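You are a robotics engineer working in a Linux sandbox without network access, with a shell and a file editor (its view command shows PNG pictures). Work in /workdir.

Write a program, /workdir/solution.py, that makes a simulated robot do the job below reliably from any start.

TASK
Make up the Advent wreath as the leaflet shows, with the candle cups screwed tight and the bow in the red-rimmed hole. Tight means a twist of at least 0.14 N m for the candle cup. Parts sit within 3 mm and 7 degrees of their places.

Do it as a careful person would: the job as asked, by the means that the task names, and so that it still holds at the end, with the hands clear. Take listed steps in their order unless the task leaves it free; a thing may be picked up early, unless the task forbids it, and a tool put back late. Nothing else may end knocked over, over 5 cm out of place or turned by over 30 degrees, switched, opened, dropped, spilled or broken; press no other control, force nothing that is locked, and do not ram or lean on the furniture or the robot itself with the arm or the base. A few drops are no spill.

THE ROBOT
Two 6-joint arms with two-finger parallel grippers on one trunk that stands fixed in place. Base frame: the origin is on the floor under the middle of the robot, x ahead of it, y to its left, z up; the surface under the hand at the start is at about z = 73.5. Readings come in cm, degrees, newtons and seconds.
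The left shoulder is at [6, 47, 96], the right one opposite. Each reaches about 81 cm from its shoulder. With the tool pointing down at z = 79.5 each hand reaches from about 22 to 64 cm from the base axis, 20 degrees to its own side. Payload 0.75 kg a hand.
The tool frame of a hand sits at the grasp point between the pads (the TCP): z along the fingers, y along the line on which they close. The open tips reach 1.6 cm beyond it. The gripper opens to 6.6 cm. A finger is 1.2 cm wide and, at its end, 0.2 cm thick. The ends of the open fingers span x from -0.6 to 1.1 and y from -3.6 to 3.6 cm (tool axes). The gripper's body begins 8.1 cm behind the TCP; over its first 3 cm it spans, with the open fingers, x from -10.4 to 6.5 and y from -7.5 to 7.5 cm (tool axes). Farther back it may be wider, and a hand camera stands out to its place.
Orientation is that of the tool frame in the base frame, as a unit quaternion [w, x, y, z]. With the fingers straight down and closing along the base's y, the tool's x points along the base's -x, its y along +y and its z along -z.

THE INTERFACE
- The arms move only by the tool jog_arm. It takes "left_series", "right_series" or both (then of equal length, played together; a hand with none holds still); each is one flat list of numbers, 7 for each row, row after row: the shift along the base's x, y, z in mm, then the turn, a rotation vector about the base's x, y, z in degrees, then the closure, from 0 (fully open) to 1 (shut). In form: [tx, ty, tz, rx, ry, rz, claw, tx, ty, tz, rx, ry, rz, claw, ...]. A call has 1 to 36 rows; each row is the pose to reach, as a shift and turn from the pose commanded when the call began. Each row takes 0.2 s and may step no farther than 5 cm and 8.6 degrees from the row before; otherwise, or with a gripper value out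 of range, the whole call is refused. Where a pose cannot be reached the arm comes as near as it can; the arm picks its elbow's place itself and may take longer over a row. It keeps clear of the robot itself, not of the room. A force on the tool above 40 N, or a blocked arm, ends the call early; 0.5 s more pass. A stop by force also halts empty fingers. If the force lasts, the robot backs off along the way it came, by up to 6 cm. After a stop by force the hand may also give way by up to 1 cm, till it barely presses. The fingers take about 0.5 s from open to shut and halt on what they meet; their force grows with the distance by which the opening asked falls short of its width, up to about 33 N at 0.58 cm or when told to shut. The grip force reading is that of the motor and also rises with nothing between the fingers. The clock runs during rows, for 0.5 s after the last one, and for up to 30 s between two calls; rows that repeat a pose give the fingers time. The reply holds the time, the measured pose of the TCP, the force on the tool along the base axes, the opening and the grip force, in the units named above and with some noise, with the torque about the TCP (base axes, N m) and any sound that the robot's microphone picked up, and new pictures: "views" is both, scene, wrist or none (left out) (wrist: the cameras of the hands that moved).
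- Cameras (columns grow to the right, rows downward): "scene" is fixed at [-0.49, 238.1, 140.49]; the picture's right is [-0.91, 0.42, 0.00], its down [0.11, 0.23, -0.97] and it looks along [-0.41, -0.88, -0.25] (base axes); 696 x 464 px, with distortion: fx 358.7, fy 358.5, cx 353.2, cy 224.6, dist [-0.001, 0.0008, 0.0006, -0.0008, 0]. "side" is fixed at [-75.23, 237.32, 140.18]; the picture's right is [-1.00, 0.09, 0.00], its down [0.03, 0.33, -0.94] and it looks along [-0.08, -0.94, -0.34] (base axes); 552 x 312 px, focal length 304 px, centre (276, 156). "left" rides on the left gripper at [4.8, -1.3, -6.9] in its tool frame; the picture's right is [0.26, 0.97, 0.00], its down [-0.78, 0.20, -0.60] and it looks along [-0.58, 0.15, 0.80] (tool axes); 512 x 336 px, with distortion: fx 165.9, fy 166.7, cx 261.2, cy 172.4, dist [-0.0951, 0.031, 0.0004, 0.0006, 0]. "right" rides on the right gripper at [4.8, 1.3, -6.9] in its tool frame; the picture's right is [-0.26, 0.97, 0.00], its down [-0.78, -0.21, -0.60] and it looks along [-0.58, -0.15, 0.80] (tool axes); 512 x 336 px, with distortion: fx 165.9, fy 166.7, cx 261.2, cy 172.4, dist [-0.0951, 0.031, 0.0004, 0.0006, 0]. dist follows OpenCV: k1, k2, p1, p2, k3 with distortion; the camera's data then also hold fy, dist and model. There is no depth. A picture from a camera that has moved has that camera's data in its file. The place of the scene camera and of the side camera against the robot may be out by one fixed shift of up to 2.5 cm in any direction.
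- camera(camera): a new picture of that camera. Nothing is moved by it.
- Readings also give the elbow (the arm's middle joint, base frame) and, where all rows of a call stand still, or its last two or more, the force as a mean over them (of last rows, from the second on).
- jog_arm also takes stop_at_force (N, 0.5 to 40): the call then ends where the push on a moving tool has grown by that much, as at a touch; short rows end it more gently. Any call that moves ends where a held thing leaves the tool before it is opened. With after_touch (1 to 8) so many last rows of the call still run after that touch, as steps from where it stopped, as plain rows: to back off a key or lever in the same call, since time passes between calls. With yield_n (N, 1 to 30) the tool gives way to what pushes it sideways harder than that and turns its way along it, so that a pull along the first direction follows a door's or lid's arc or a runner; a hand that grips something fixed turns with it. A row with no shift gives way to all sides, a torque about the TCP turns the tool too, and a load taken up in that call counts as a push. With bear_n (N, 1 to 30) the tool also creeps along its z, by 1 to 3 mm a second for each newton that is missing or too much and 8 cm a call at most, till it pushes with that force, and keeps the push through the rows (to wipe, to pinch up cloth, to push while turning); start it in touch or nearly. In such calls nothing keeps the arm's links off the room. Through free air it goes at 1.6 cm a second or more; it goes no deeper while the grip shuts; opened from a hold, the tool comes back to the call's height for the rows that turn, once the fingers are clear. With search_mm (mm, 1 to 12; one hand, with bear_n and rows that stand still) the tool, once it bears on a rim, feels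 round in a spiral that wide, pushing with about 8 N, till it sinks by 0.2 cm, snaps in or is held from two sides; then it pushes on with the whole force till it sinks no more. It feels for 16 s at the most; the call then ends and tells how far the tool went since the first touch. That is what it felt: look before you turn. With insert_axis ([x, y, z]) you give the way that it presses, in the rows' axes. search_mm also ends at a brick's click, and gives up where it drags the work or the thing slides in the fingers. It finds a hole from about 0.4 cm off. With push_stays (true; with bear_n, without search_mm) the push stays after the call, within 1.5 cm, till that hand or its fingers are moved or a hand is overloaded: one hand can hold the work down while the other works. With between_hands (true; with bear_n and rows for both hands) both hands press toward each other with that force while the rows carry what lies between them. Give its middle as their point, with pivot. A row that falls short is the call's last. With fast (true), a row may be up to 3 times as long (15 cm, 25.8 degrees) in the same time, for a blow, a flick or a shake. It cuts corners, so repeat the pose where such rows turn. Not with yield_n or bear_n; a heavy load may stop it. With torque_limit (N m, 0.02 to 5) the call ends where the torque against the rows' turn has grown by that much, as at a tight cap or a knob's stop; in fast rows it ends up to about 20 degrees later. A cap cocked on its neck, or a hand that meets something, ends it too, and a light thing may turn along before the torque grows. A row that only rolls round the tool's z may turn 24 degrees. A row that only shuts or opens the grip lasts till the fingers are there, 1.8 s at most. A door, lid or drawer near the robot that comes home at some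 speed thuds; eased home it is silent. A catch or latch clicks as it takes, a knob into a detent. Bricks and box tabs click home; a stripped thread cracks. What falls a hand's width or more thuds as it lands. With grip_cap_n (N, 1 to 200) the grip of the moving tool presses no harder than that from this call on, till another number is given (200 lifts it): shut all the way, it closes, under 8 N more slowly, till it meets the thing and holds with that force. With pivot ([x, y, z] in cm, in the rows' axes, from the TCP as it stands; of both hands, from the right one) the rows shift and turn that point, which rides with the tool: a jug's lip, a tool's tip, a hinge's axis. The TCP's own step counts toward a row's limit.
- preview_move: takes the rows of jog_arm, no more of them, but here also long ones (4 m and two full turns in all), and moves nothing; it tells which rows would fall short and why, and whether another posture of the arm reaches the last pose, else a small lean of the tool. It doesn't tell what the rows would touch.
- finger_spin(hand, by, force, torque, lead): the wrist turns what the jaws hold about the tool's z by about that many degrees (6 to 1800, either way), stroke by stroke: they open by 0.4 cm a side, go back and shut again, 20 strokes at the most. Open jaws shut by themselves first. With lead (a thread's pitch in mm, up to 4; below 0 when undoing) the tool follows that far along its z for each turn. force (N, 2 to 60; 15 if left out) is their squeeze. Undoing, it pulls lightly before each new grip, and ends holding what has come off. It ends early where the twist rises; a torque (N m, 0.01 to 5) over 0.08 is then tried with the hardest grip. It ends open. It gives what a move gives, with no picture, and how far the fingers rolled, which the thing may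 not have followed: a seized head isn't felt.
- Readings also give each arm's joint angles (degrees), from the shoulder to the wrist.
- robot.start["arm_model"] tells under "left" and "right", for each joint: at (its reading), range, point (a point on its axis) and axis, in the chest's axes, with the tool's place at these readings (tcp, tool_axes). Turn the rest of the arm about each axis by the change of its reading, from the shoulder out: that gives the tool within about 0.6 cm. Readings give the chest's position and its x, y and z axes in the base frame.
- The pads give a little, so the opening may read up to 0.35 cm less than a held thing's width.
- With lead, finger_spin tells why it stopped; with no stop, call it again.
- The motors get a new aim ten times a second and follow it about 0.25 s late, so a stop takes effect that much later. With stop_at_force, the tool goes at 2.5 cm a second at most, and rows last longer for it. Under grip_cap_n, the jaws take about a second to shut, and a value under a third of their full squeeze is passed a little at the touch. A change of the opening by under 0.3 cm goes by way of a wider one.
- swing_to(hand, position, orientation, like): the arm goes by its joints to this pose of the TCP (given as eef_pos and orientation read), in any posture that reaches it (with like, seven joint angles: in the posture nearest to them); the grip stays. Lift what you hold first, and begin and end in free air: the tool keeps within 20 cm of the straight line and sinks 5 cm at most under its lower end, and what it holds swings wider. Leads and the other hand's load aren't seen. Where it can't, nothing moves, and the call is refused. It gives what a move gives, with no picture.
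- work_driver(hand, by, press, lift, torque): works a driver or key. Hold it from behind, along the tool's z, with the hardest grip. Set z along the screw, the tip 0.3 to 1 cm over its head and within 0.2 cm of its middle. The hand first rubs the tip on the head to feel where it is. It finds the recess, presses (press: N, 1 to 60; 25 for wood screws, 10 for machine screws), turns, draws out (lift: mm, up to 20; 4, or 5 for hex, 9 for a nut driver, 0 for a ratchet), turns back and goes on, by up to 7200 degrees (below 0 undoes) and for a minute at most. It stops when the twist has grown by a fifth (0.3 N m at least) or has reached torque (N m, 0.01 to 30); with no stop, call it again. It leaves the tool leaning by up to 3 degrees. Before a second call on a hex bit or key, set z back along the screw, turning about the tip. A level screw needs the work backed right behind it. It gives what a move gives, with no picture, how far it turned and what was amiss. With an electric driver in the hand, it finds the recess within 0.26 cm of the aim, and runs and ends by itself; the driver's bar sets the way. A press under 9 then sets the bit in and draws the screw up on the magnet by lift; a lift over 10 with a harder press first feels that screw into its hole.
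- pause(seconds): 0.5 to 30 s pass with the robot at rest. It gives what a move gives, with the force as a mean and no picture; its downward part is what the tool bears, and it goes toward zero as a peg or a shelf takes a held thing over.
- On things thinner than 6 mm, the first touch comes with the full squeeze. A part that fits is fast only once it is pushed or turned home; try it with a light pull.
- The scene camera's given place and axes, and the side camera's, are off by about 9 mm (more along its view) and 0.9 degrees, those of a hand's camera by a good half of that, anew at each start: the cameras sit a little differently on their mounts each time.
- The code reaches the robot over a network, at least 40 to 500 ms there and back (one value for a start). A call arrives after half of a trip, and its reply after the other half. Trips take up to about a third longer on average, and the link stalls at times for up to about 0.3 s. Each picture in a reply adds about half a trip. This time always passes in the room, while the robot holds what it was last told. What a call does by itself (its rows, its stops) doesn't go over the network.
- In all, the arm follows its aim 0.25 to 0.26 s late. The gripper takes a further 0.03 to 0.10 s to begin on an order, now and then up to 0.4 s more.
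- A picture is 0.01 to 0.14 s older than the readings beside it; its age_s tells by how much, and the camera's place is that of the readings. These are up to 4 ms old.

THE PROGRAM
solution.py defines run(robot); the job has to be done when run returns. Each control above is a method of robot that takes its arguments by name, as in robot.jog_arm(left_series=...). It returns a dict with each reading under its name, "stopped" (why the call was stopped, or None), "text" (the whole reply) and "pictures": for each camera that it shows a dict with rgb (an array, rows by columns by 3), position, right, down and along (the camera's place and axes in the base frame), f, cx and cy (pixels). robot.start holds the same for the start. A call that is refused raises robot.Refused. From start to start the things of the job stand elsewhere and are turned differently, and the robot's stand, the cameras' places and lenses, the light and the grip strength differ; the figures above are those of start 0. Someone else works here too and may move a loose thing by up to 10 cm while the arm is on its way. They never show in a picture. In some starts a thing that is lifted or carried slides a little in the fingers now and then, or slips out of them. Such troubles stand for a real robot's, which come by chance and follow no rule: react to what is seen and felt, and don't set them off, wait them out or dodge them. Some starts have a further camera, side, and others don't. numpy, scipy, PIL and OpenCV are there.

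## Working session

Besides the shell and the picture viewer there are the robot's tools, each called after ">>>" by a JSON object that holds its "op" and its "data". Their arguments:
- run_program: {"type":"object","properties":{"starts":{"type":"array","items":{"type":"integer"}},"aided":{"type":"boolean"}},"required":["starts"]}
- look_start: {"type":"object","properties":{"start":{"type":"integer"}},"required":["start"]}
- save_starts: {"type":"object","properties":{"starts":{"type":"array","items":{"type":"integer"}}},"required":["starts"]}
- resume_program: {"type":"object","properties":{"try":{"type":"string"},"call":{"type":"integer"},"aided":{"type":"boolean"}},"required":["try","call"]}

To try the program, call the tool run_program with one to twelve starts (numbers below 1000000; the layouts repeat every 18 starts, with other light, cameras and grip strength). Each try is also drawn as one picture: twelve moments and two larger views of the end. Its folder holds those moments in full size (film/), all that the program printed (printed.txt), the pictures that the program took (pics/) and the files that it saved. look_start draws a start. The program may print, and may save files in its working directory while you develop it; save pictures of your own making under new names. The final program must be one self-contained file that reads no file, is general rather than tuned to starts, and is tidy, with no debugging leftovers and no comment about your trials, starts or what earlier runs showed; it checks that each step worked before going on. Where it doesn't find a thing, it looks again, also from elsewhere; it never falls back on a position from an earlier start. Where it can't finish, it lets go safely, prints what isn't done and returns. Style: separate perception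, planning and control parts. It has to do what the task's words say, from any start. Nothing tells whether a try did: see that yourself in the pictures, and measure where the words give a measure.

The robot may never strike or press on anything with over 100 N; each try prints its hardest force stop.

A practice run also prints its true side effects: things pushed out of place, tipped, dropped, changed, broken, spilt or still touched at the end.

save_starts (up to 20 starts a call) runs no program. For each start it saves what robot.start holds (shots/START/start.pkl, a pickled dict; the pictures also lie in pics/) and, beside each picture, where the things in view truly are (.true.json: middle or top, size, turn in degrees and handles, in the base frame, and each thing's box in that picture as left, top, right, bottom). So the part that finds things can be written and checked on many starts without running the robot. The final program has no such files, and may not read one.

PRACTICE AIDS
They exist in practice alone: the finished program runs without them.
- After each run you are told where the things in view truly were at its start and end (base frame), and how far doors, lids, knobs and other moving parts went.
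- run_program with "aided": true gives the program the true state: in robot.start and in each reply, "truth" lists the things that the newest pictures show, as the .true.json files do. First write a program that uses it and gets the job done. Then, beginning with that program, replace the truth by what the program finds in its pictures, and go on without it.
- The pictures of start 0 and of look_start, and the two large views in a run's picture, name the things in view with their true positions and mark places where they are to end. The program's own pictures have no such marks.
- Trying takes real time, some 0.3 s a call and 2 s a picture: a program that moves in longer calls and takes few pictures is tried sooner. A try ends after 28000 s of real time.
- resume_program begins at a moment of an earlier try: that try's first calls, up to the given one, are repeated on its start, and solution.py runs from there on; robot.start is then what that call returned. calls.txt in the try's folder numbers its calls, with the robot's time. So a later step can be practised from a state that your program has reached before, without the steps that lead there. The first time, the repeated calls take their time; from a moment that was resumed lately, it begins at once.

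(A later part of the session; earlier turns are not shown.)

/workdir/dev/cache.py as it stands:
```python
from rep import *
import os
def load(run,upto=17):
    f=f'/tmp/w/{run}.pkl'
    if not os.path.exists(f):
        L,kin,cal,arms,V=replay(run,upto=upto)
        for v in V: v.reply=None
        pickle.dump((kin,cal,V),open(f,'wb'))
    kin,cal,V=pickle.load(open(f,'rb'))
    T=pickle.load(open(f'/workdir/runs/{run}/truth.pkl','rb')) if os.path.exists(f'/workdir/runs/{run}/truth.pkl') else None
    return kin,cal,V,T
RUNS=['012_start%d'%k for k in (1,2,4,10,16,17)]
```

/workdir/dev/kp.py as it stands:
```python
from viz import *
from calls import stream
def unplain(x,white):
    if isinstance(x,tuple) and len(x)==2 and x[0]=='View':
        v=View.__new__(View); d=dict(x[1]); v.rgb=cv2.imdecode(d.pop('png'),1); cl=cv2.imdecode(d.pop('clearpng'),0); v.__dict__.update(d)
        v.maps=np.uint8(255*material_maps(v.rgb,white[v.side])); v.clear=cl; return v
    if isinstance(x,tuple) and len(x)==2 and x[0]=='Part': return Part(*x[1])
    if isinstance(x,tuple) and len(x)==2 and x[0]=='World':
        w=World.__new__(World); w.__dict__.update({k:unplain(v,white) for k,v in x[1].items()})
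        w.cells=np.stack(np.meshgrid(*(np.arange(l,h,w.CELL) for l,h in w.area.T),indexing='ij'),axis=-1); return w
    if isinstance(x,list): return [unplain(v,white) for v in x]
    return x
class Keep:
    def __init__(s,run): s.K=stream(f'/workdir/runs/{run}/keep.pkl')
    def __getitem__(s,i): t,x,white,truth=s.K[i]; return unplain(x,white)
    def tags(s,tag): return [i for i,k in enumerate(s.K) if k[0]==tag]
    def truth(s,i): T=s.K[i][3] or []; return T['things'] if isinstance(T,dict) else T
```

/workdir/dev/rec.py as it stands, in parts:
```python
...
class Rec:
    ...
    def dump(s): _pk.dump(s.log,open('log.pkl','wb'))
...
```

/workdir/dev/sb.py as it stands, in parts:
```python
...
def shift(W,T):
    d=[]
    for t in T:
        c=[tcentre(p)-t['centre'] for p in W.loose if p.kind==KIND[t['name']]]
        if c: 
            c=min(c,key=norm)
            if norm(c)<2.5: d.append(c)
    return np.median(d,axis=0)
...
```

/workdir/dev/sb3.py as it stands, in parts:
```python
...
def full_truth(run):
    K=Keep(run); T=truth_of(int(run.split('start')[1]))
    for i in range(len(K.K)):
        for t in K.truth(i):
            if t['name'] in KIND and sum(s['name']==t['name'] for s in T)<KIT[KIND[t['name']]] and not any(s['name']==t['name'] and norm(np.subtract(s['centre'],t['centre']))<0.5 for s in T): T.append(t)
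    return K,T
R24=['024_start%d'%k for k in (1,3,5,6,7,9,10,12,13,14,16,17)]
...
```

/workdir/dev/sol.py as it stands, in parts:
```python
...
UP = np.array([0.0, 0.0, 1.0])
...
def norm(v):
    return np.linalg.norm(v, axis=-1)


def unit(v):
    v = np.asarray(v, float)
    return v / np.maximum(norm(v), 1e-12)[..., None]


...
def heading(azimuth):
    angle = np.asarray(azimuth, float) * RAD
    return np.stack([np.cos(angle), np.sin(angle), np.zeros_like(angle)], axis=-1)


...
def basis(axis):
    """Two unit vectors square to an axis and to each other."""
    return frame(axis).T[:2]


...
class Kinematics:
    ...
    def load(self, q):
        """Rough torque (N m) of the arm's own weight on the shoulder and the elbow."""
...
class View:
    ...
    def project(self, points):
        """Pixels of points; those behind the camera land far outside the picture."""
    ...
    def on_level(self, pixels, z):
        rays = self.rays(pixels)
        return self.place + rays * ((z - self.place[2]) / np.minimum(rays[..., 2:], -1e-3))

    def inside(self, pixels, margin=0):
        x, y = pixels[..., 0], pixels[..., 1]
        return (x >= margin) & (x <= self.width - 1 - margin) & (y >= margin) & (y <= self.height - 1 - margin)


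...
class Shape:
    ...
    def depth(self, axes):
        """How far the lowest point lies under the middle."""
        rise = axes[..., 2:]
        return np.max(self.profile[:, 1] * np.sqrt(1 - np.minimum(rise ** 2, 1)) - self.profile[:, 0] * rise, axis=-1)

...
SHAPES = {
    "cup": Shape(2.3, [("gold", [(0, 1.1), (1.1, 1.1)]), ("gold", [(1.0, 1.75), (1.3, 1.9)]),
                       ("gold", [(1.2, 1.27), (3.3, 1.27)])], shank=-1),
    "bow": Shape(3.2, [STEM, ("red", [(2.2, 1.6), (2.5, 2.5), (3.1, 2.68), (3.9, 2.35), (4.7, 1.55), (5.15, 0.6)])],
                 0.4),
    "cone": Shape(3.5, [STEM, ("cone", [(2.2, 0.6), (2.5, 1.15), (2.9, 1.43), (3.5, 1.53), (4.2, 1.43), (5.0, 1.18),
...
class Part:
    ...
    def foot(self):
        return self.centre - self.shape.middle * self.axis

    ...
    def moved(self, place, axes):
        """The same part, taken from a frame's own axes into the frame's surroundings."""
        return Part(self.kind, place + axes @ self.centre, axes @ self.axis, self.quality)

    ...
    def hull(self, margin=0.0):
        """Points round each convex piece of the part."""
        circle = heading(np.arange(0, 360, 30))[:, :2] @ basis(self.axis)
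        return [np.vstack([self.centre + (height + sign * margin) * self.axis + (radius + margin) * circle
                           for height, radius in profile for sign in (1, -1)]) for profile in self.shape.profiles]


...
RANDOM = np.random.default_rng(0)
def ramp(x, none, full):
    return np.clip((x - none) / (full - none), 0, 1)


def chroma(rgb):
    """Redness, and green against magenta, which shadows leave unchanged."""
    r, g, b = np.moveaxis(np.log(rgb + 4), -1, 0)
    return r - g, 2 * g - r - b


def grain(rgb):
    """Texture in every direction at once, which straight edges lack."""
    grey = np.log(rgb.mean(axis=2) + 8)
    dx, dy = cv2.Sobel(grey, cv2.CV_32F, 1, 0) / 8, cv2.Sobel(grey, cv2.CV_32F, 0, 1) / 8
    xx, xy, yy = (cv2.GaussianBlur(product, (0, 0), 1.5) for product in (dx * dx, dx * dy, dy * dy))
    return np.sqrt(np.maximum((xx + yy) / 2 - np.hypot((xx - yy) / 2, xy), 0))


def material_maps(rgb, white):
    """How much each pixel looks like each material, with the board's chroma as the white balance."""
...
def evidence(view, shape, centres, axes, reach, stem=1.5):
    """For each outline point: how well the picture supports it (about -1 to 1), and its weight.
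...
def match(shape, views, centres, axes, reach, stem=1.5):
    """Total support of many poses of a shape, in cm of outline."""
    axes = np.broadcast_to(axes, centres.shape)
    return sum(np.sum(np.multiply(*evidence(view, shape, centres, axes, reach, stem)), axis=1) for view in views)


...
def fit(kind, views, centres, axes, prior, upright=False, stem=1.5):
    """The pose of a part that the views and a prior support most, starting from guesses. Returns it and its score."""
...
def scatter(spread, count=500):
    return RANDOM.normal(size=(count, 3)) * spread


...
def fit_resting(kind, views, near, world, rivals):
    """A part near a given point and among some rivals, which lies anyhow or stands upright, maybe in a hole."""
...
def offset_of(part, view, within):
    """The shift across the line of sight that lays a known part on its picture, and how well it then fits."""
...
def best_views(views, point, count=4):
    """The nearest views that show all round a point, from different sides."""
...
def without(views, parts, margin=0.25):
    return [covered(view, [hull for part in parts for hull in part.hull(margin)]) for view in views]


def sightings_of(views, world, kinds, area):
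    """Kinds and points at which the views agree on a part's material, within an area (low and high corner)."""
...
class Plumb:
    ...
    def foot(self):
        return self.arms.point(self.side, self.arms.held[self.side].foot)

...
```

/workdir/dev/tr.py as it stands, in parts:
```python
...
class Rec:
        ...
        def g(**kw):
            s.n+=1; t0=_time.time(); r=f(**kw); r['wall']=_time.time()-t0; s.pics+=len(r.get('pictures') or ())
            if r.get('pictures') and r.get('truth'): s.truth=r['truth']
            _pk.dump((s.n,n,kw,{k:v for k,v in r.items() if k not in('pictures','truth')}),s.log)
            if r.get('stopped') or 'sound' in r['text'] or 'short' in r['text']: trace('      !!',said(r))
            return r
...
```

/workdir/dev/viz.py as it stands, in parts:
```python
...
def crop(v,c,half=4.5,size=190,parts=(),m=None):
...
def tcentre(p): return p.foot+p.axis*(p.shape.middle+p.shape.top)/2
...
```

```bash
cd /workdir/dev; cat viz.py | head -80; cat v2.py; cat sb3.py; grep -n "inspect cup" ../runs/024_*/dev.log | cut -c1-170
```

```text
from cache import *
import time
KIND={'pine cone pick':'cone','red bauble pick':'red','gold bauble pick':'gold','bow pick':'bow','candle cup':'cup','purple candle':'purple','pink candle':'pink'}
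KIT={'cup':4,'bow':1,'cone':4,'gold':2,'red':2,'purple':3,'pink':1}
def crop(v,c,half=4.5,size=190,parts=(),m=None):
    p=v.project(c); k=norm(v.project(c+0.1*basis(unit(c-v.place))[0])-p)*10; s=size/(2*half*k)
    M=np.array([[s,0,size/2-s*p[0]],[0,s,size/2-s*p[1]]])
    src=v.rgb[:,:,::-1] if m is None else cv2.cvtColor(v.maps[m],cv2.COLOR_GRAY2BGR)
    im=cv2.warpAffine(np.ascontiguousarray(src),M,(size,size),flags=cv2.INTER_CUBIC)
    if hasattr(v,'clear'):
        cl=cv2.warpAffine(v.clear,M,(size,size)); im[cl==0]=im[cl==0]*0.6+np.array([50,0,0])
    for part in parts:
        px,out,pc,ln,hh=outline_in(v,part.shape,part.centre[None],part.axis[None])
        for q in px[0][ln[0]>0]:
            q=M@[*q,1]; cv2.circle(im,tuple(np.int32(np.clip(q,-999,999)*4)),3,(255,255,0),-1,cv2.LINE_AA,2)
    return im
def loaded(run):
    kin,cal,V,T=load(run)
    b={s:board_chroma([v for v in V if v.side==s and v.i<=17],cal.values[:3]-3*UP) for s in SIDES}
    return kin,cal,[prepared(v,b[v.side]) for v in V],T
def worldmap(w,V,ppc=5):
    xs=np.arange(w.area[1,0],w.area[0,0],-1/ppc); ys=np.arange(w.area[1,1],w.area[0,1],-1/ppc)
    P=np.stack(np.broadcast_arrays(xs[:,None],ys[None],w.board+2),-1); acc=0;ww=1e-9
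    for v in V:
        px=v.project(P); d=P-v.place; k=sample(v.clear,px)*(-d[...,2]/norm(d))**12/norm(d)**2
        acc=acc+sample(v.rgb,px)*k[...,None]; ww=ww+k
    im=np.uint8(acc/ww[...,None])[:,:,::-1].copy(); F=P.reshape(-1,3)
    def con(m,col): cv2.drawContours(im,cv2.findContours(np.uint8(m.reshape(P.shape[:2])),cv2.RETR_LIST,1)[0],-1,col,1)
    con(w.slab_distance(F,w.to_rack,w.board+2.5)<0.05,(0,0,255)); con(w.slab_distance(F,w.to_board,99)<0.05,(255,0,0)); con(w.fixed_distance(F)<0,(0,255,0))
    to=lambda p:(int((w.area[1,1]-p[1])*ppc),int((w.area[1,0]-p[0])*ppc))
    for p in w.parts():
        cv2.line(im,to(p.centre),to(p.foot),(255,255,0),1); cv2.putText(im,'%s%d'%(p.kind[:2],p.tilt),to(p.centre+[2,2,0]),0,0.35,(0,0,0),1)
    return im
def tcentre(p): return p.foot+p.axis*(p.shape.middle+p.shape.top)/2
def compare(w,T):
    used=set()
    for t in T:
        k=KIND.get(t['name']); 
        if k is None: continue
        c=[(norm(tcentre(p)-t['centre']),i) for i,p in enumerate(w.loose) if p.kind==k]
        d,i=min(c) if c else (99,None)
        if d>2.5: print('   MISSING',k,t['centre'],t['tilt'])
        else:
            used.add(i); p=w.loose[i]
            if abs(p.tilt-t['tilt'])>14: print('   TILT',k,t['centre'],t['tilt'],round(p.tilt),round(p.quality,2))
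    print('   extra',[(p.kind,p.centre,round(p.quality,2)) for i,p in enumerate(w.loose) if i not in used],'minq',round(min(p.quality for p in w.loose),2))
from sb import *
rows=[]
for run in sys.argv[1:]:
    V,W,T=survey(run); s=shift(W,T)
    for t in T:
        k=KIND[t['name']]
        if k in CANDLES: continue
        c=[norm(tcentre(p)-s-t['centre']) for p in W.loose if p.kind==k]
        if c and min(c)<2.5: continue
        c=t['centre']+s; vs=best_views(V,c,4); ims=[]
        for v in vs:
            a=crop(v,c,5,150,W.loose); b=crop(v,c,5,150,m=SHAPES[k].materials[-1]); ims+=[a,b]
            cv2.putText(a,str((v.place-c).round().astype(int).tolist()),(2,12),0,0.4,(0,0,255),1); cv2.putText(b,run[4:]+k,(2,12),0,0.4,(0,255,255),1)
        while len(ims)<8: ims.append(np.zeros((150,150,3),np.uint8))
        rows.append(np.hstack(ims))
cv2.imwrite('/workdir/view/s.png',np.vstack(rows))
from sb import *
import re,ast
def full_truth(run):
    K=Keep(run); T=truth_of(int(run.split('start')[1]))
    for i in range(len(K.K)):
        for t in K.truth(i):
            if t['name'] in KIND and sum(s['name']==t['name'] for s in T)<KIT[KIND[t['name']]] and not any(s['name']==t['name'] and norm(np.subtract(s['centre'],t['centre']))<0.5 for s in T): T.append(t)
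    return K,T
R24=['024_start%d'%k for k in (1,3,5,6,7,9,10,12,13,14,16,17)]
if __name__=='__main__':
  for run in R24:
    K,T=full_truth(run); V,W=K[K.tags('survey')[0]]; out,extra,e,s=score(W,T)
    print(run,len(V),'n %d/%d'%(len(W.loose),len(T)),'err %.2f'%e,out,extra,np.round(W.leaflet,1)-[0,W.centre[1],W.centre[1]])
    for i in K.tags('inspect'):
        t,x,wh,tr=K.K[i]; f=Part(*x[1][1]); tt=[t for t in K.truth(i)+T if KIND.get(t['name'])==f.kind]; t=min(tt,key=lambda t:norm(tcentre(f)-s-t['centre'])); d=norm(tcentre(f)-s-t['centre'])
        if d>0.9 or abs(f.tilt-t['tilt'])>12 or f.quality<0.5: print('      insp #%d'%i,f.kind,t['centre'],'t%d got %d d %.1f q %.2f'%(t['tilt'],f.tilt,d,f.quality))
../runs/024_start1/dev.log:94:[67]   inspect cup [27.02 35.36 76.48] [-0.22 -0.07  0.03] 0 0.81 #3
../runs/024_start1/dev.log:102:[73]   inspect cup [44.63 48.01 75.8 ] [ 0.3   0.42 -0.45] 90 0.64 #5
../runs/024_start1/dev.log:111:[79]   inspect cup [26.4  43.31 76.39] [-0.15 -0.07 -0.01] 0 0.88 #7
../runs/024_start1/dev.log:120:[82]   inspect cup [50.85 52.17 75.16] [ 0.12  0.05 -0.03] 53 0.83 #9
../runs/024_start10/dev.log:51:[47]   inspect cup [32.55 24.99 76.78] [ 0.05 -0.1   0.02] 0 0.85 #2
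../runs/024_start10/dev.log:59:[52]   inspect cup [47.05 48.79 75.85] [ 0.1  -0.08  0.08] 0 0.78 #4
../runs/024_start10/dev.log:68:[57]   inspect cup [41.69 24.79 76.84] [-0.02 -0.09  0.04] 0 0.83 #6
../runs/024_start10/dev.log:76:[63]   inspect cup [39.52 46.73 75.72] [-0.02  0.12  0.  ] 53 0.55 #8
../runs/024_start12/dev.log:53:[54]   inspect cup [63.62 39.41 76.85] [0.01 0.06 0.05] 0 0.86 #2
../runs/024_start12/dev.log:61:[58]   inspect cup [31.48 26.42 76.73] [ 0.03 -0.02 -0.  ] 0 0.83 #4
../runs/024_start12/dev.log:69:[62]   inspect cup [45.74 43.37 76.75] [0.07 0.07 0.1 ] 0 0.83 #6
../runs/024_start12/dev.log:77:[67]   inspect cup [37.28 37.43 76.68] [ 0.12 -0.04 -0.03] 0 0.82 #8
../runs/024_start13/dev.log:55:[50]   inspect cup [28.67 30.03 76.38] [-0.03  0.09  0.13] 0 0.86 #2
../runs/024_start13/dev.log:63:[54]   inspect cup [62.42 40.9  76.25] [-0.03  0.06  0.02] 0 0.87 #4
../runs/024_start13/dev.log:71:[58]   inspect cup [46.   29.14 76.38] [ 0.11 -0.04  0.15] 0 0.86 #6
../runs/024_start13/dev.log:79:[63]   inspect cup [47.01 40.76 75.9 ] [ 0.5   0.41 -0.32] 87 0.60 #8
../runs/024_start14/dev.log:51:[48]   inspect cup [30.3  38.4  76.94] [0.04 0.02 0.21] 0 0.85 #2
../runs/024_start14/dev.log:59:[51]   inspect cup [26.78 25.53 76.96] [ 0.08 -0.04  0.13] 0 0.84 #4
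../runs/024_start14/dev.log:68:[55]   inspect cup [47.47 41.95 76.94] [-0.06 -0.06  0.13] 0 0.77 #6
../runs/024_start14/dev.log:76:[60]   inspect cup [30.22 18.79 76.92] [-0.03 -0.1  -0.  ] 0 0.89 #8
../runs/024_start16/dev.log:53:[49]   inspect cup [35.51 33.02 76.8 ] [ 0.52  0.42 -0.5 ] 90 0.71 #2
../runs/024_start16/dev.log:61:[53]   inspect cup [60.6  23.8  77.37] [-2.62 -3.92 -0.03] 2 0.54 #4
../runs/024_start16/dev.log:69:[59]   inspect cup [27.84 23.51 77.29] [ 0.17 -0.11 -0.05] 0 0.88 #6
../runs/024_start16/dev.log:77:[64]   inspect cup [52.03 35.74 76.64] [0.18 0.15 0.02] 45 0.79 #8
../runs/024_start17/dev.log:55:[46]   inspect cup [32.8  39.95 76.59] [-0.02 -0.12  0.07] 0 0.75 #2
../runs/024_start17/dev.log:63:[49]   inspect cup [28.07 25.13 76.67] [-0.05 -0.05  0.  ] 0 0.78 #4
../runs/024_start17/dev.log:71:[52]   inspect cup [41.42 19.41 76.66] [-0.09 -0.01 -0.11] 0 0.82 #6
../runs/024_start17/dev.log:79:[56]   inspect cup [39.06 32.01 76.58] [-0.03  0.04 -0.15] 0 0.79 #8
../runs/024_start3/dev.log:51:[44]   inspect cup [27.49 22.84 76.59] [-0.09 -0.07  0.04] 0 0.88 #2
../runs/024_start3/dev.log:59:[48]   inspect cup [53.6  47.13 75.4 ] [-0.09 -0.03  0.15] 54 0.76 #4
../runs/024_start3/dev.log:67:[54]   inspect cup [46.58 25.87 76.52] [-0.03 -0.06 -0.02] 0 0.83 #6
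../runs/024_start3/dev.log:76:[59]   inspect cup [39.22 47.07 75.49] [-0.01 -0.06  0.26] 53 0.68 #8
../runs/024_start5/dev.log:100:[79]   inspect cup [34.8  40.9  76.66] [ 0.04 -0.02  0.04] 0 0.77 #3
../runs/024_start5/dev.log:108:[85]   inspect cup [63.28 27.41 76.77] [-0.02  0.07  0.09] 0 0.85 #5
../runs/024_start5/dev.log:116:[92]   inspect cup [27.55 32.78 76.73] [0.05 0.04 0.11] 0 0.73 #7
../runs/024_start5/dev.log:124:[97]   inspect cup [40.65 26.46 76.71] [ 0.01  0.02 -0.01] 0 0.80 #9
../runs/024_start6/dev.log:53:[48]   inspect cup [48.57 20.7  76.69] [-0.08  0.04  0.01] 0 0.83 #2
../runs/024_start6/dev.log:62:[53]   inspect cup [32.59 38.95 76.67] [ 0.03 -0.01  0.2 ] 0 0.94 #4
../runs/024_start6/dev.log:70:[56]   inspect cup [47.35 43.44 76.6 ] [-0.03  0.   -0.09] 0 0.87 #6
../runs/024_start6/dev.log:78:[61]   inspect cup [60.43 36.   76.62] [-0.05 -0.    0.14] 0 0.86 #8
../runs/024_start7/dev.log:57:[49]   inspect cup [26.32 28.61 76.93] [ 0.15  0.   -0.  ] 0 0.76 #2
../runs/024_start7/dev.log:65:[55]   inspect cup [62.08 33.09 77.27] [0.05 0.17 0.03] 0 0.82 #4
../runs/024_start7/dev.log:73:[60]   inspect cup [32.56 38.07 76.78] [ 2.4  -1.47 -0.24] 54 -0.61 #6
../runs/024_start7/dev.log:88:[68]   inspect cup [53.69 46.65 76.43] [-0.    0.11  0.17] 53 0.79 #8
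../runs/024_start9/dev.log:98:[75]   inspect cup [62.73 39.01 77.37] [0.01 0.1  0.04] 0 0.80 #3
../runs/024_start9/dev.log:107:[81]   inspect cup [33.45 38.58 77.17] [ 0.21 -0.    0.09] 0 0.83 #5
../runs/024_start9/dev.log:115:[84]   inspect cup [26.65 29.25 77.23] [ 0.15 -0.12  0.15] 0 0.75 #7
../runs/024_start9/dev.log:123:[88]   inspect cup [59.14 32.12 77.39] [ 0.05 -0.05 -0.03] 0 0.91 #9
```

```bash
cd /workdir/dev; cat > v5.py <<'E'
from sb3 import *
rows=[]
for a in sys.argv[1:]:
    run,i=a.split(':'); K=Keep(run); V,f,p,riv=K[int(i)]
    ims=[]
    for v in V:
        ims+=[crop(v,p.centre,4,260),crop(v,p.centre,4,260,[f]),crop(v,p.centre,4,260,[p],m=p.shape.materials[-1])]
    rows.append(np.hstack(ims)); print(a,f.tilt,f.quality,p.tilt,p.quality,[(v.place-p.centre).round() for v in V])
cv2.imwrite('/workdir/view/s.png',np.vstack(rows))
E
python3 v5.py 024_start1:5 024_start13:8 024_start16:2 024_start16:4
```

```text
024_start1:5 90.45986747895638 0.6378677910621618 0.0 0.8646345578979092 [array([ 3.,  9., 12.]), array([-5., -8., 12.])]
024_start13:8 86.77471762576879 0.6009824282934323 0.0 0.7592604602895774 [array([-7., -6., 12.]), array([ 4.,  6., 13.])]
024_start16:2 90.03434914105581 0.7092747678430239 0.0 0.8065186123022663 [array([-8., -5., 13.]), array([ 9.,  3., 13.])]
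024_start16:4 1.557397310920837 0.5384358530344464 0.0 0.8610669306160391 [array([-3., 10., 12.]), array([-7., -5., 14.])]
```

View /workdir/view/s.png

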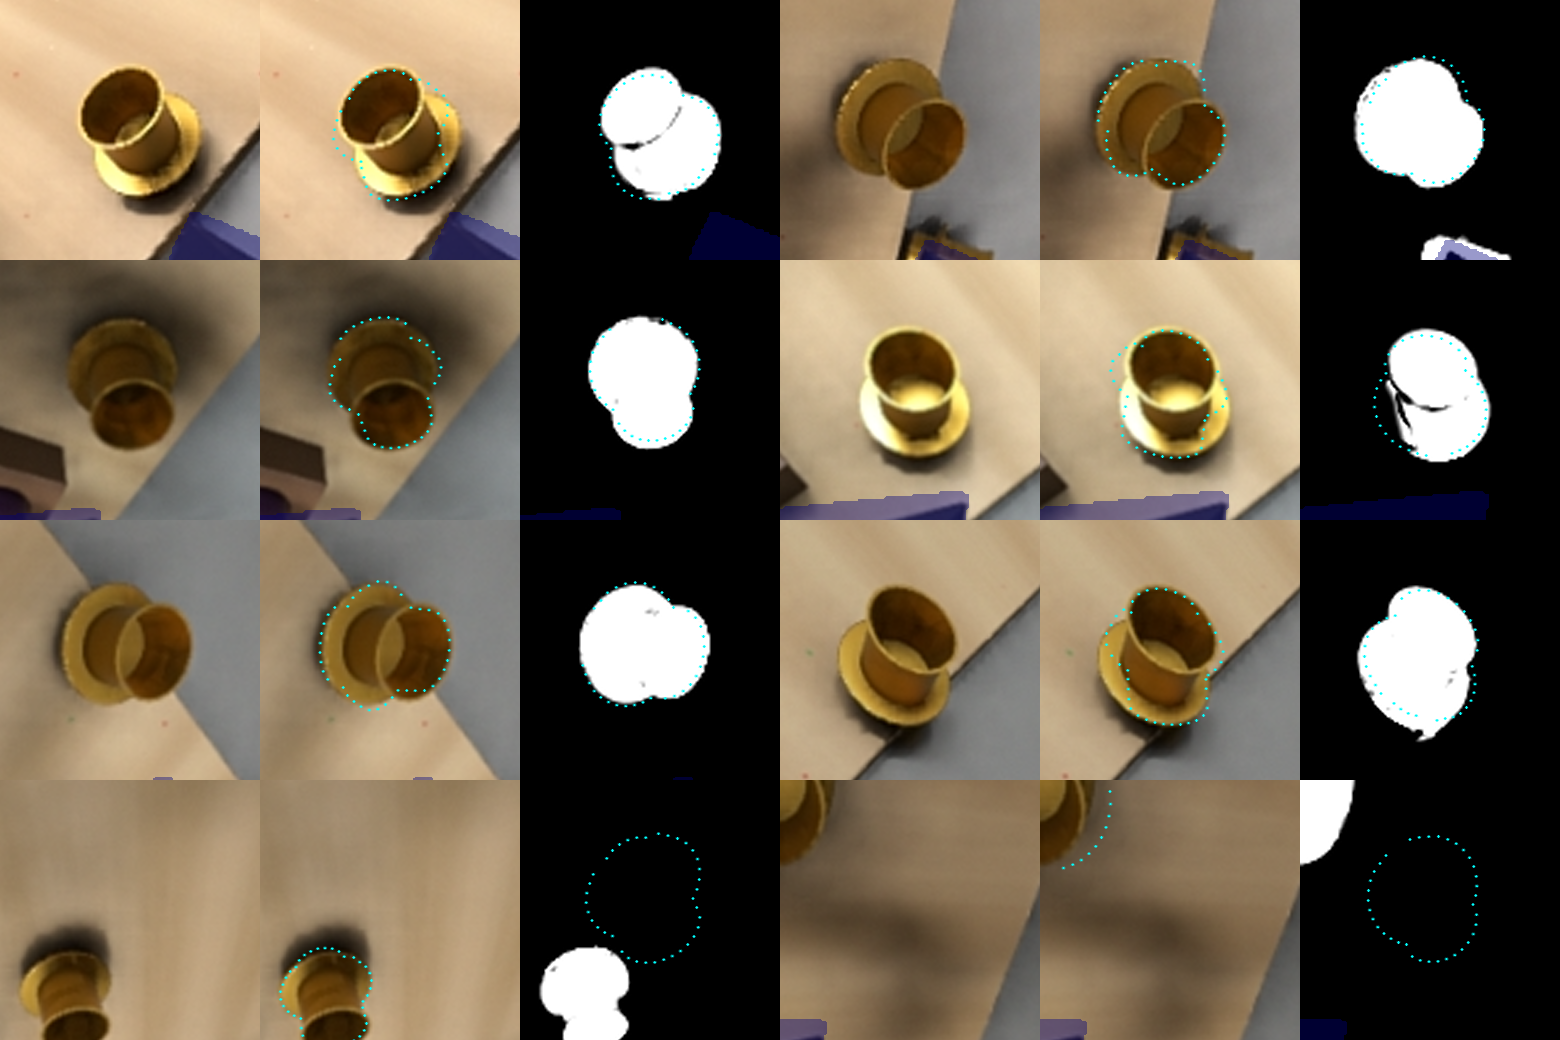

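```bash
cd /workdir/dev; export OMP_NUM_THREADS=1; cat > t5.py <<'E'
from sb3 import *
for a in sys.argv[1:]:
    run,i=a.split(':'); K=Keep(run); V,f,p,riv=K[int(i)]; _,W=K[K.tags('survey')[0]]
    sh=SHAPES['cup']
    u,s=fit('cup',V,p.centre+scatter(0.7),UP,lambda c,a:0*c[:,0],upright=True,stem=0)
    print(a,'board',W.board,'upright',u.centre,u.foot[2]-W.board,round(s,1),round(u.quality,2),'lying',match(sh,V,f.centre[None],f.axis,0.06),f.centre[2]-sh.depth(f.axis)-W.board, 'len',[np.sum(evidence(V[0],sh,x.centre[None],x.axis[None],0.2)[1]) for x in (u,f)])
    print('  again',[(round(g.tilt),round(g.quality,2)) for g in [fit_resting('cup',V,p.centre,W,riv) for _ in range(4)]])
E
python3 t5.py 024_start1:5 024_start13:8 024_start16:2 024_start16:8 024_start10:8 024_start3:8
```

```text
024_start1:5 board 74.28738676453342 upright [44.31 47.54 76.3 ] -0.2866927880285317 9.5 0.69 lying [11.81] -0.3801882233777576 len [np.float64(11.209813594818115), np.float64(12.124516785144806)]
  again [(79, np.float64(0.66)), (89, np.float64(0.65)), (90, np.float64(0.64)), (90, np.float64(0.64))]
024_start13:8 board 74.19999396899546 upright [46.51 40.34 76.47] -0.029203643747749197 9.1 0.61 lying [12.08] -0.2566669949190157 len [np.float64(10.832774579524994), np.float64(12.124516785144806)]
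  again [(86, np.float64(0.6)), (86, np.float64(0.59)), (87, np.float64(0.6)), (86, np.float64(0.6))]
024_start16:2 board 74.94011073535717 upright [35.06 32.6  77.37] 0.12934844720723504 11.7 0.75 lying [13.36] -0.037923596650685454 len [np.float64(10.029742896556854), np.float64(12.124516785144806)]
  again [(90, np.float64(0.71)), (90, np.float64(0.71)), (90, np.float64(0.71)), (90, np.float64(0.71))]
024_start16:8 board 74.94011073535717 upright [52.05 35.29 76.61] -0.6279837414269878 4.7 0.44 lying [14.71] -0.6983090564442023 len [np.float64(11.209813594818115), np.float64(11.772360801696777)]
  again [(45, np.float64(0.79)), (45, np.float64(0.79)), (46, np.float64(0.78)), (45, np.float64(0.78))]
024_start10:8 board 74.6062739284093 upright [39.58 46.49 75.18] -1.7229480503876289 2.0 0.26 lying [10.98] -1.1397937901569861 len [np.float64(10.029742896556854), np.float64(12.412433594465256)]
  again [(52, np.float64(0.58)), (53, np.float64(0.58)), (52, np.float64(0.6)), (53, np.float64(0.57))]
024_start3:8 board 74.34935888072978 upright [39.03 46.44 75.48] -1.170413312854393 2.7 0.23 lying [11.76] -1.1343043027085145 len [np.float64(10.029742896556854), np.float64(13.566973567008972)]
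  again [(51, np.float64(0.68)), (51, np.float64(0.68)), (53, np.float64(0.68)), (52, np.float64(0.68))]
```

```bash
cd /workdir/dev; export OMP_NUM_THREADS=1; cat > t5.py <<'E'
from sb3 import *
for run in R24[int(sys.argv[1])::2]:
    K,T=full_truth(run); SV,W=K[K.tags('survey')[0]]; out=[]
    for i in K.tags('inspect'):
        if K.K[i][1][1][1][0]!='cup': continue
        V,f,p,riv=K[i]
        if norm(f.centre-p.centre)>2: continue
        t=min([t for t in T if t['name']=='candle cup'],key=lambda t:norm(tcentre(p)-t['centre']))
        r=[]
        for VV in (V,best_views(SV,p.centre,5)):
            u,s=fit('cup',VV,p.centre+scatter(0.7),UP,lambda c,a:0*c[:,0],upright=True,stem=0)
            l,s2=max([fit('cup',VV,p.centre+scatter(0.7,700),unit(scatter(1,700)),lambda c,a:-4*len(VV)*ramp(a[:,2],0.7,0.87)) for _ in range(2)],key=lambda x:x[1])
            r.append('%5.1f(%3d) q%.2f/%.2f'%((s2-s)/len(VV),l.tilt,u.quality,l.quality))
        print(run,i,'t%2d'%t['tilt'],*r,flush=True)
E
(python3 t5.py 0 > /tmp/w/a.txt &  python3 t5.py 1 > /tmp/w/b.txt; wait); cat /tmp/w/a.txt /tmp/w/b.txt | sort -k4 -n | awk '{$1=substr($1,5)}1'
```

```text
start1 3 t 0 -1.6(139) q0.81/0.65 -1.5(145) q0.87/0.71
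start1 5 t 0 1.3( 89) q0.68/0.64 -1.5(148) q0.86/0.74
start1 7 t 0 -2.1(141) q0.87/0.63 -1.2(154) q0.71/0.55
start10 2 t 0 -0.8( 79) q0.86/0.74 -2.1(146) q0.91/0.67
start10 4 t 0 0.5( 74) q0.78/0.72 -0.4(149) q0.85/0.75
start10 6 t 0 -2.1(146) q0.84/0.64 -1.7(146) q0.80/0.60
start12 2 t 0 -0.1( 92) q0.86/0.73 -1.6(149) q0.73/0.64
start12 4 t 0 -1.5( 89) q0.83/0.64 -2.5(159) q0.84/0.58
start12 6 t 0 -0.7( 82) q0.82/0.72 -1.1(148) q0.81/0.69
start12 8 t 0 -1.5(142) q0.82/0.64 -1.8(176) q0.81/0.62
start13 2 t 0 -1.9(138) q0.86/0.61 -1.4(146) q0.85/0.68
start13 4 t 0 -2.0(145) q0.87/0.73 -1.8(136) q0.83/0.63
start13 6 t 0 -0.8( 87) q0.86/0.73 -0.9(155) q0.72/0.62
start13 8 t 0 1.5( 86) q0.60/0.59 -2.0(161) q0.71/0.57
start14 2 t 0 -1.7(145) q0.85/0.69 -2.1(146) q0.77/0.61
start14 4 t 0 -1.5( 96) q0.83/0.56 -2.1(156) q0.75/0.54
start14 6 t 0 -1.8(145) q0.77/0.59 -0.8(148) q0.71/0.60
start14 8 t 0 -2.1(140) q0.89/0.60 -1.6(144) q0.68/0.56
start16 2 t 0 0.8( 89) q0.75/0.71 -1.3(149) q0.81/0.69
start16 6 t 0 -1.8(143) q0.88/0.64 -2.6(142) q0.69/0.44
start17 2 t 0 -1.2(145) q0.75/0.60 -1.4(148) q0.81/0.61
start17 4 t 0 -1.3(143) q0.78/0.61 -0.8(148) q0.80/0.64
start17 6 t 0 -0.9( 77) q0.82/0.72 -1.4( 54) q0.72/0.57
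start17 8 t 0 -0.8(163) q0.79/0.61 -1.3(150) q0.59/0.54
start3 2 t 0 -2.0( 78) q0.88/0.67 -1.7(146) q0.82/0.66
start3 6 t 0 -0.5( 84) q0.83/0.76 -1.7(155) q0.72/0.50
start5 3 t 0 -1.6(140) q0.77/0.56 -1.9(143) q0.94/0.81
start5 5 t 0 -1.4(140) q0.85/0.57 -1.5(143) q0.91/0.76
start5 7 t 0 -1.1(144) q0.73/0.57 -1.4(146) q0.88/0.70
start5 9 t 0 -0.8(143) q0.80/0.66 -1.4(175) q0.65/0.49
start6 2 t 0 -0.4( 84) q0.83/0.74 -1.3(145) q0.95/0.75
start6 4 t 0 -1.9(140) q0.94/0.64 -1.9(149) q0.91/0.69
start6 6 t 0 -1.4( 83) q0.87/0.74 -1.7(147) q0.89/0.74
start6 8 t 0 -0.7( 91) q0.86/0.76 -1.9( 66) q0.83/0.63
start7 2 t 0 -1.2(142) q0.76/0.60 -1.3(146) q0.89/0.76
start7 4 t 0 -0.1( 81) q0.82/0.72 -1.7(142) q0.86/0.72
start9 3 t 0 -0.5(139) q0.80/0.68 -1.7(152) q0.83/0.69
start9 5 t 0 0.0( 76) q0.83/0.76 -1.3(154) q0.88/0.81
start9 7 t 0 -0.8(139) q0.75/0.65 -1.9(148) q0.81/0.62
start9 9 t 0 -2.2(144) q0.91/0.73 -0.7(165) q0.87/0.77
start3 4 t53 4.1( 53) q0.45/0.76 3.2( 57) q0.35/0.69
start10 8 t53 4.5( 52) q0.24/0.59 2.1( 60) q0.33/0.59
start3 8 t53 4.5( 52) q0.23/0.69 2.7( 59) q0.37/0.66
start7 8 t52 4.5( 53) q0.37/0.79 2.2( 57) q0.33/0.59
start16 8 t35 4.8( 45) q0.42/0.78 2.2( 45) q0.60/0.80
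start1 9 t52 6.7( 51) q0.39/0.87 3.5( 59) q0.47/0.75
```

```bash
cd /workdir/dev; export OMP_NUM_THREADS=1; cat sb.py; cat > v6.py <<'E'
from sb3 import *
rows=[]
for run in sys.argv[1:]:
    K,T=full_truth(run); V,W=K[K.tags('survey')[0]]; s=shift(W,T)
    for t in T:
        k=KIND[t['name']]
        c=[norm(tcentre(p)-s-t['centre']) for p in W.loose if p.kind==k]
        if c and min(c)<2.5: continue
        c=t['centre']+s; vs=best_views(V,c,4); ims=[]
        for v in vs:
            a=crop(v,c,5,195,W.loose); b=crop(v,c,5,195,m=SHAPES[k].materials[-1]); ims+=[a,b]
            cv2.putText(a,str((v.place-c).round().astype(int).tolist()),(2,12),0,0.4,(0,0,255),1); cv2.putText(b,run[4:]+k,(2,12),0,0.4,(0,255,255),1)
        while len(ims)<8: ims.append(np.zeros((195,195,3),np.uint8))
        rows.append(np.hstack(ims))
        g=fit_resting(k,best_views(V,c,5),c,W,W.loose); print(run,t['centre'],t['tilt'],g.centre-c,g.tilt,g.quality,[(k,p.round(1)) for k,p in sightings_of(without(V,W.loose),W,collections.Counter(cone=2),W.area) if norm(p-c)<5])
cv2.imwrite('/workdir/view/s.png',np.vstack(rows))
E
python3 v6.py 024_start1 024_start5 024_start9
```

```text
"""survey benchmark"""
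from kp import *
import json,glob,sys
def truth_of(k):
    T=[]
    for f in sorted(glob.glob(f'/workdir/shots/{k%18}/pics/*.true.json')):
        for t in json.load(open(f))['things']:
            if t['name'] in KIND and not any(s['name']==t['name'] and norm(np.subtract(s['centre'],t['centre']))<0.5 for s in T): T.append(t)
    return T
def survey(run):
    K=Keep(run); i=K.tags('survey')[0]; V,W=K[i]; return V,W,truth_of(int(run.split('start')[1]))
def shift(W,T):
    d=[]
    for t in T:
        c=[tcentre(p)-t['centre'] for p in W.loose if p.kind==KIND[t['name']]]
        if c: 
            c=min(c,key=norm)
            if norm(c)<2.5: d.append(c)
    return np.median(d,axis=0)
def score(W,T,say=True):
    s=shift(W,T); used=set(); out=[]; err=[]
    for t in T:
        k=KIND[t['name']]; c=[(norm(tcentre(p)-s-t['centre']),i) for i,p in enumerate(W.loose) if p.kind==k]; d,i=min(c) if c else (99,None)
        if d>2.5: out.append('MISS %s %s t%d'%(k,t['centre'],t['tilt'])); continue
        used.add(i); p=W.loose[i]; err.append(d)
        if abs(p.tilt-t['tilt'])>16 and k!='bow' or d>1.3: out.append('BAD %s %s t%d got t%d d%.1f q%.2f'%(k,t['centre'],t['tilt'],p.tilt,d,p.quality))
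    extra=[(p.kind,p.centre.round(0).tolist(),round(p.quality,2)) for i,p in enumerate(W.loose) if i not in used]
    return out,extra,np.median(err),s
SR=[r.split('/')[-2] for r in sorted(glob.glob('/workdir/runs/02[0-9]*/keep.pkl'))]
if __name__=='__main__':
    for run in SR:
        try: V,W,T=survey(run)
        except Exception as e: print(run,'none',e); continue
        out,extra,e,s=score(W,T); print(run,len(V),'n',len(W.loose),'/',len(T),'shift',s.round(1),'err %.2f'%e,out,'extra',extra)
024_start1 [44.0, -38.2, 75.7] 50 [ 0.19 -0.01  0.39] 46.664754458751915 0.19214258261038245 [('cone', array([ 44.5, -37.3,  75. ])), ('cone', array([ 44.5, -33.8,  76.2]))]
024_start5 [55.3, -37.8, 78.0] 2 [-0.49 -0.38  0.12] 0.0 0.060904850571892016 [('cone', array([ 54. , -39.5,  77.8]))]
024_start5 [45.6, -42.6, 75.8] 68 [0.13 0.53 0.26] 60.78790404076668 0.25654497469426335 [('cone', array([ 44. , -40. ,  76.4]))]
024_start9 [48.1, -50.2, 75.0] 94 [-0.18  0.08  0.13] 101.09826681991036 0.26679687443384853 [('cone', array([ 48. , -49.3,  75.5]))]
```

View /workdir/view/s.png

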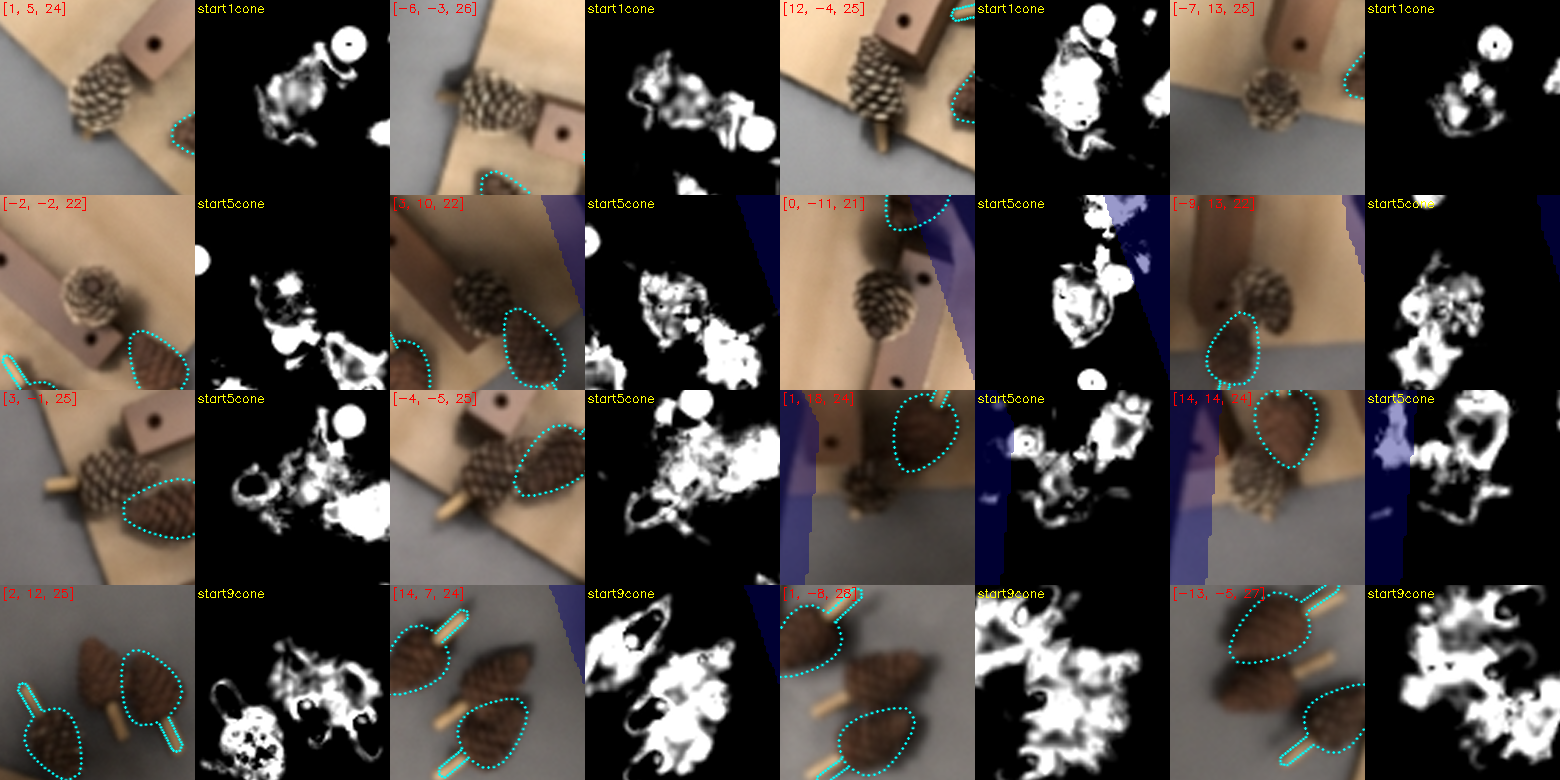

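```bash
cd /workdir/dev; export OMP_NUM_THREADS=1; cat > c1.py <<'E'
"""labelled views for the cone map"""
from sb3 import *
import pickle
def fill(v,hulls):
    m=np.zeros((v.height,v.width),np.uint8)
    for P in hulls:
        if ((P-v.place)@v.axes[:,2]).min()>1: cv2.fillConvexPoly(m,cv2.convexHull(np.int32(np.clip(v.project(P),-3000,3000)*8)),1,8,3)
    return m>0
def body(p,m):
    circle=heading(np.arange(0,360,20))[:,:2]@basis(p.axis); pr=p.shape.profiles[1].copy(); pr[0,0]-=m; pr[-1,0]+=m
    return np.vstack([p.centre+h*p.axis+max(r+m,0.05)*circle for h,r in pr])
out=[]
for run in R24[int(sys.argv[1])::2]:
    K,T=full_truth(run); V,W=K[K.tags('survey')[0]]; s=shift(W,T); white=K.K[0][2]
    parts=list(W.loose)
    for t in T:
        k=KIND[t['name']]; c=[norm(tcentre(p)-s-t['centre']) for p in W.loose if p.kind==k]
        if c and min(c)<2.5: continue
        c=t['centre']+s; parts.append(fit_resting(k,best_views(V,c,5),c,W,W.loose))
    for i in K.tags('inspect'): V=V+K[i][0]
    cones=[p for p in parts if p.kind=='cone']
    for v in V:
        vis=[p for p in cones if v.inside(v.project(p.centre),8) and norm(p.centre-v.place)<36]
        if not vis and RANDOM.random()<0.7: continue
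        sh=np.median([offset_of(p,v,0.5)[0] for p in vis],axis=0) if vis else np.zeros(3)
        cs=[p.moved(sh,np.eye(3)) for p in cones]
        lab=np.zeros((v.height,v.width),np.int8)
        yy,xx=np.mgrid[:v.height,:v.width]; G=v.on_level(np.stack([xx,yy],-1)[::4,::4].astype(float),W.board)
        ok=cv2.resize(np.uint8((G[...,0]>20)&(G[...,0]<75)&(abs(G[...,1]-W.centre[1])<62)&(norm(G-v.place)<45)),(v.width,v.height),interpolation=0)>0
        lab[ok]=1; lab[fill(v,[body(p,1.5) for p in cs])]=2; lab[fill(v,[body(p,0.25) for p in cs])]=0
        for p in vis:
            m=fill(v,[body(p.moved(sh,np.eye(3)),-0.25)])&~fill(v,[h for q in parts if q.kind!='cone' and norm(q.centre-v.place)<norm(p.centre-v.place) for h in q.hull(0.3)]); lab[m]=3
        lab[v.clear==0]=0
        out.append((run,cv2.imencode('.png',v.rgb)[1],white[v.side],cv2.imencode('.png',np.uint8(lab))[1],[(v.project(p.centre),norm(p.centre-v.place)) for p in vis]))
    print(run,len(out),flush=True)
pickle.dump(out,open('/tmp/w/cone%s.pkl'%sys.argv[1],'wb'))
E
time (python3 c1.py 0 & python3 c1.py 1; wait)
```

```text
024_start3 42
024_start1 51
024_start6 86
024_start5 100
024_start9 145
024_start12 188
024_start7 151
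024_start14 231
024_start10 194
024_start13 242
024_start17 279
024_start16 280
real	0m17.424s
user	0m31.618s
sys	0m1.309s
```

```bash
cd /workdir/dev; export OMP_NUM_THREADS=1; cat > c2.py <<'E'
from viz import *
import pickle,sys
from scipy.optimize import minimize
D=pickle.load(open('/tmp/w/cone0.pkl','rb'))+pickle.load(open('/tmp/w/cone1.pkl','rb'))
def disc(n): return cv2.getStructuringElement(cv2.MORPH_ELLIPSE,(n,n))
def op(f,n): return cv2.morphologyEx(f,cv2.MORPH_OPEN,disc(n))
def cl(f,n): return cv2.morphologyEx(f,cv2.MORPH_CLOSE,disc(n))
NAMES=['redness','tint','dark','mtc5','mtc7','mtc9','grain','L','old','env5','darkop']
def feats(rgb,white):
    f=rgb.astype(np.float32); sm=cv2.GaussianBlur(f,(0,0),0.8); r,t=(c-np.float32(w) for c,w in zip(chroma(sm),white))
    L=np.log(f.mean(axis=2)+8); Ls=cv2.GaussianBlur(L,(0,0),0.8)
    big=cv2.morphologyEx(Ls,cv2.MORPH_CLOSE,np.ones((35,35),np.uint8))
    m=[op(cl(L,n),n+2)-cl(op(L,n),n+2) for n in (5,7,9)]
    return np.stack([r,t,big-Ls,*m,grain(f),Ls,material_maps(rgb,white)[2],cl(L,5)-op(L,5),big-cl(op(L,5),7)],-1)
if __name__=='__main__':
    X=[];Y=[];R=[]
    for j,(run,png,white,lab,vis) in enumerate(D):
        rgb=cv2.imdecode(png,1); lab=cv2.imdecode(lab,0); F=feats(rgb,white)
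        for k,n in ((1,1200),(2,400),(3,400)):
            i=np.flatnonzero(lab==k)
            if len(i): i=RANDOM.choice(i,min(n,len(i)),replace=False); X.append(F.reshape(-1,F.shape[-1])[i]); Y+=[k]*len(i); R+=[j]*len(i)
    X=np.vstack(X);Y=np.array(Y); np.savez('/tmp/w/conef.npz',X=X,Y=Y,R=R)
    for k in (1,2,3):
        print(k,(Y==k).sum())
        for n,c in zip(NAMES,X[Y==k].T): print('   %8s'%n,np.percentile(c,[2,10,25,50,75,90,98]).round(3))
E
time python3 c2.py
```

```text
1 670800
    redness [-0.57 -0.14 -0.12  0.    0.03  0.12  0.41]
       tint [-0.85 -0.1  -0.08 -0.02  0.    0.11  0.92]
       dark [0.   0.   0.   0.03 0.14 0.62 1.16]
       mtc5 [-0.09 -0.01  0.    0.    0.01  0.02  0.15]
       mtc7 [-0.09 -0.01  0.    0.01  0.01  0.05  0.25]
       mtc9 [-0.06 -0.01  0.    0.01  0.02  0.1   0.35]
      grain [0.   0.   0.   0.   0.01 0.04 0.09]
          L [3.65 4.13 4.58 4.92 5.16 5.3  5.43]
        old [0.   0.   0.   0.   0.   0.   0.26]
       env5 [0.   0.   0.   0.01 0.02 0.08 0.31]
     darkop [-0.01  0.    0.01  0.03  0.14  0.59  1.11]
2 174876
    redness [-0.44 -0.13 -0.05  0.02  0.05  0.16  0.36]
       tint [-0.35 -0.1  -0.08 -0.02 -0.    0.03  0.71]
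       dark [0.   0.   0.01 0.08 0.29 0.71 1.27]
       mtc5 [-0.15 -0.03 -0.    0.    0.01  0.02  0.12]
       mtc7 [-0.17 -0.03 -0.    0.    0.01  0.05  0.24]
       mtc9 [-0.1  -0.01  0.    0.01  0.03  0.13  0.41]
      grain [0.   0.   0.01 0.01 0.03 0.06 0.12]
          L [3.66 4.07 4.51 4.82 5.05 5.18 5.33]
        old [0.   0.   0.   0.   0.   0.08 0.97]
       env5 [0.   0.   0.   0.01 0.03 0.1  0.36]
     darkop [-0.    0.01  0.02  0.09  0.28  0.66  1.19]
3 136345
    redness [-0.01  0.05  0.12  0.18  0.22  0.25  0.33]
       tint [-0.2  -0.18 -0.16 -0.13 -0.08 -0.03  0.05]
       dark [0.12 0.4  0.61 0.82 1.06 1.32 1.71]
       mtc5 [-0.14 -0.02  0.04  0.13  0.26  0.41  0.66]
       mtc7 [-0.07  0.03  0.11  0.24  0.43  0.65  1.  ]
       mtc9 [-0.01  0.08  0.18  0.33  0.55  0.82  1.25]
      grain [0.02 0.04 0.06 0.09 0.12 0.16 0.22]
          L [3.07 3.46 3.77 4.05 4.28 4.46 4.74]
        old [0.   0.31 0.74 1.   1.   1.   1.  ]
       env5 [0.   0.05 0.13 0.24 0.42 0.64 0.99]
     darkop [0.19 0.47 0.68 0.87 1.09 1.31 1.64]
real	0m20.546s
user	0m18.962s
sys	0m1.569s
```

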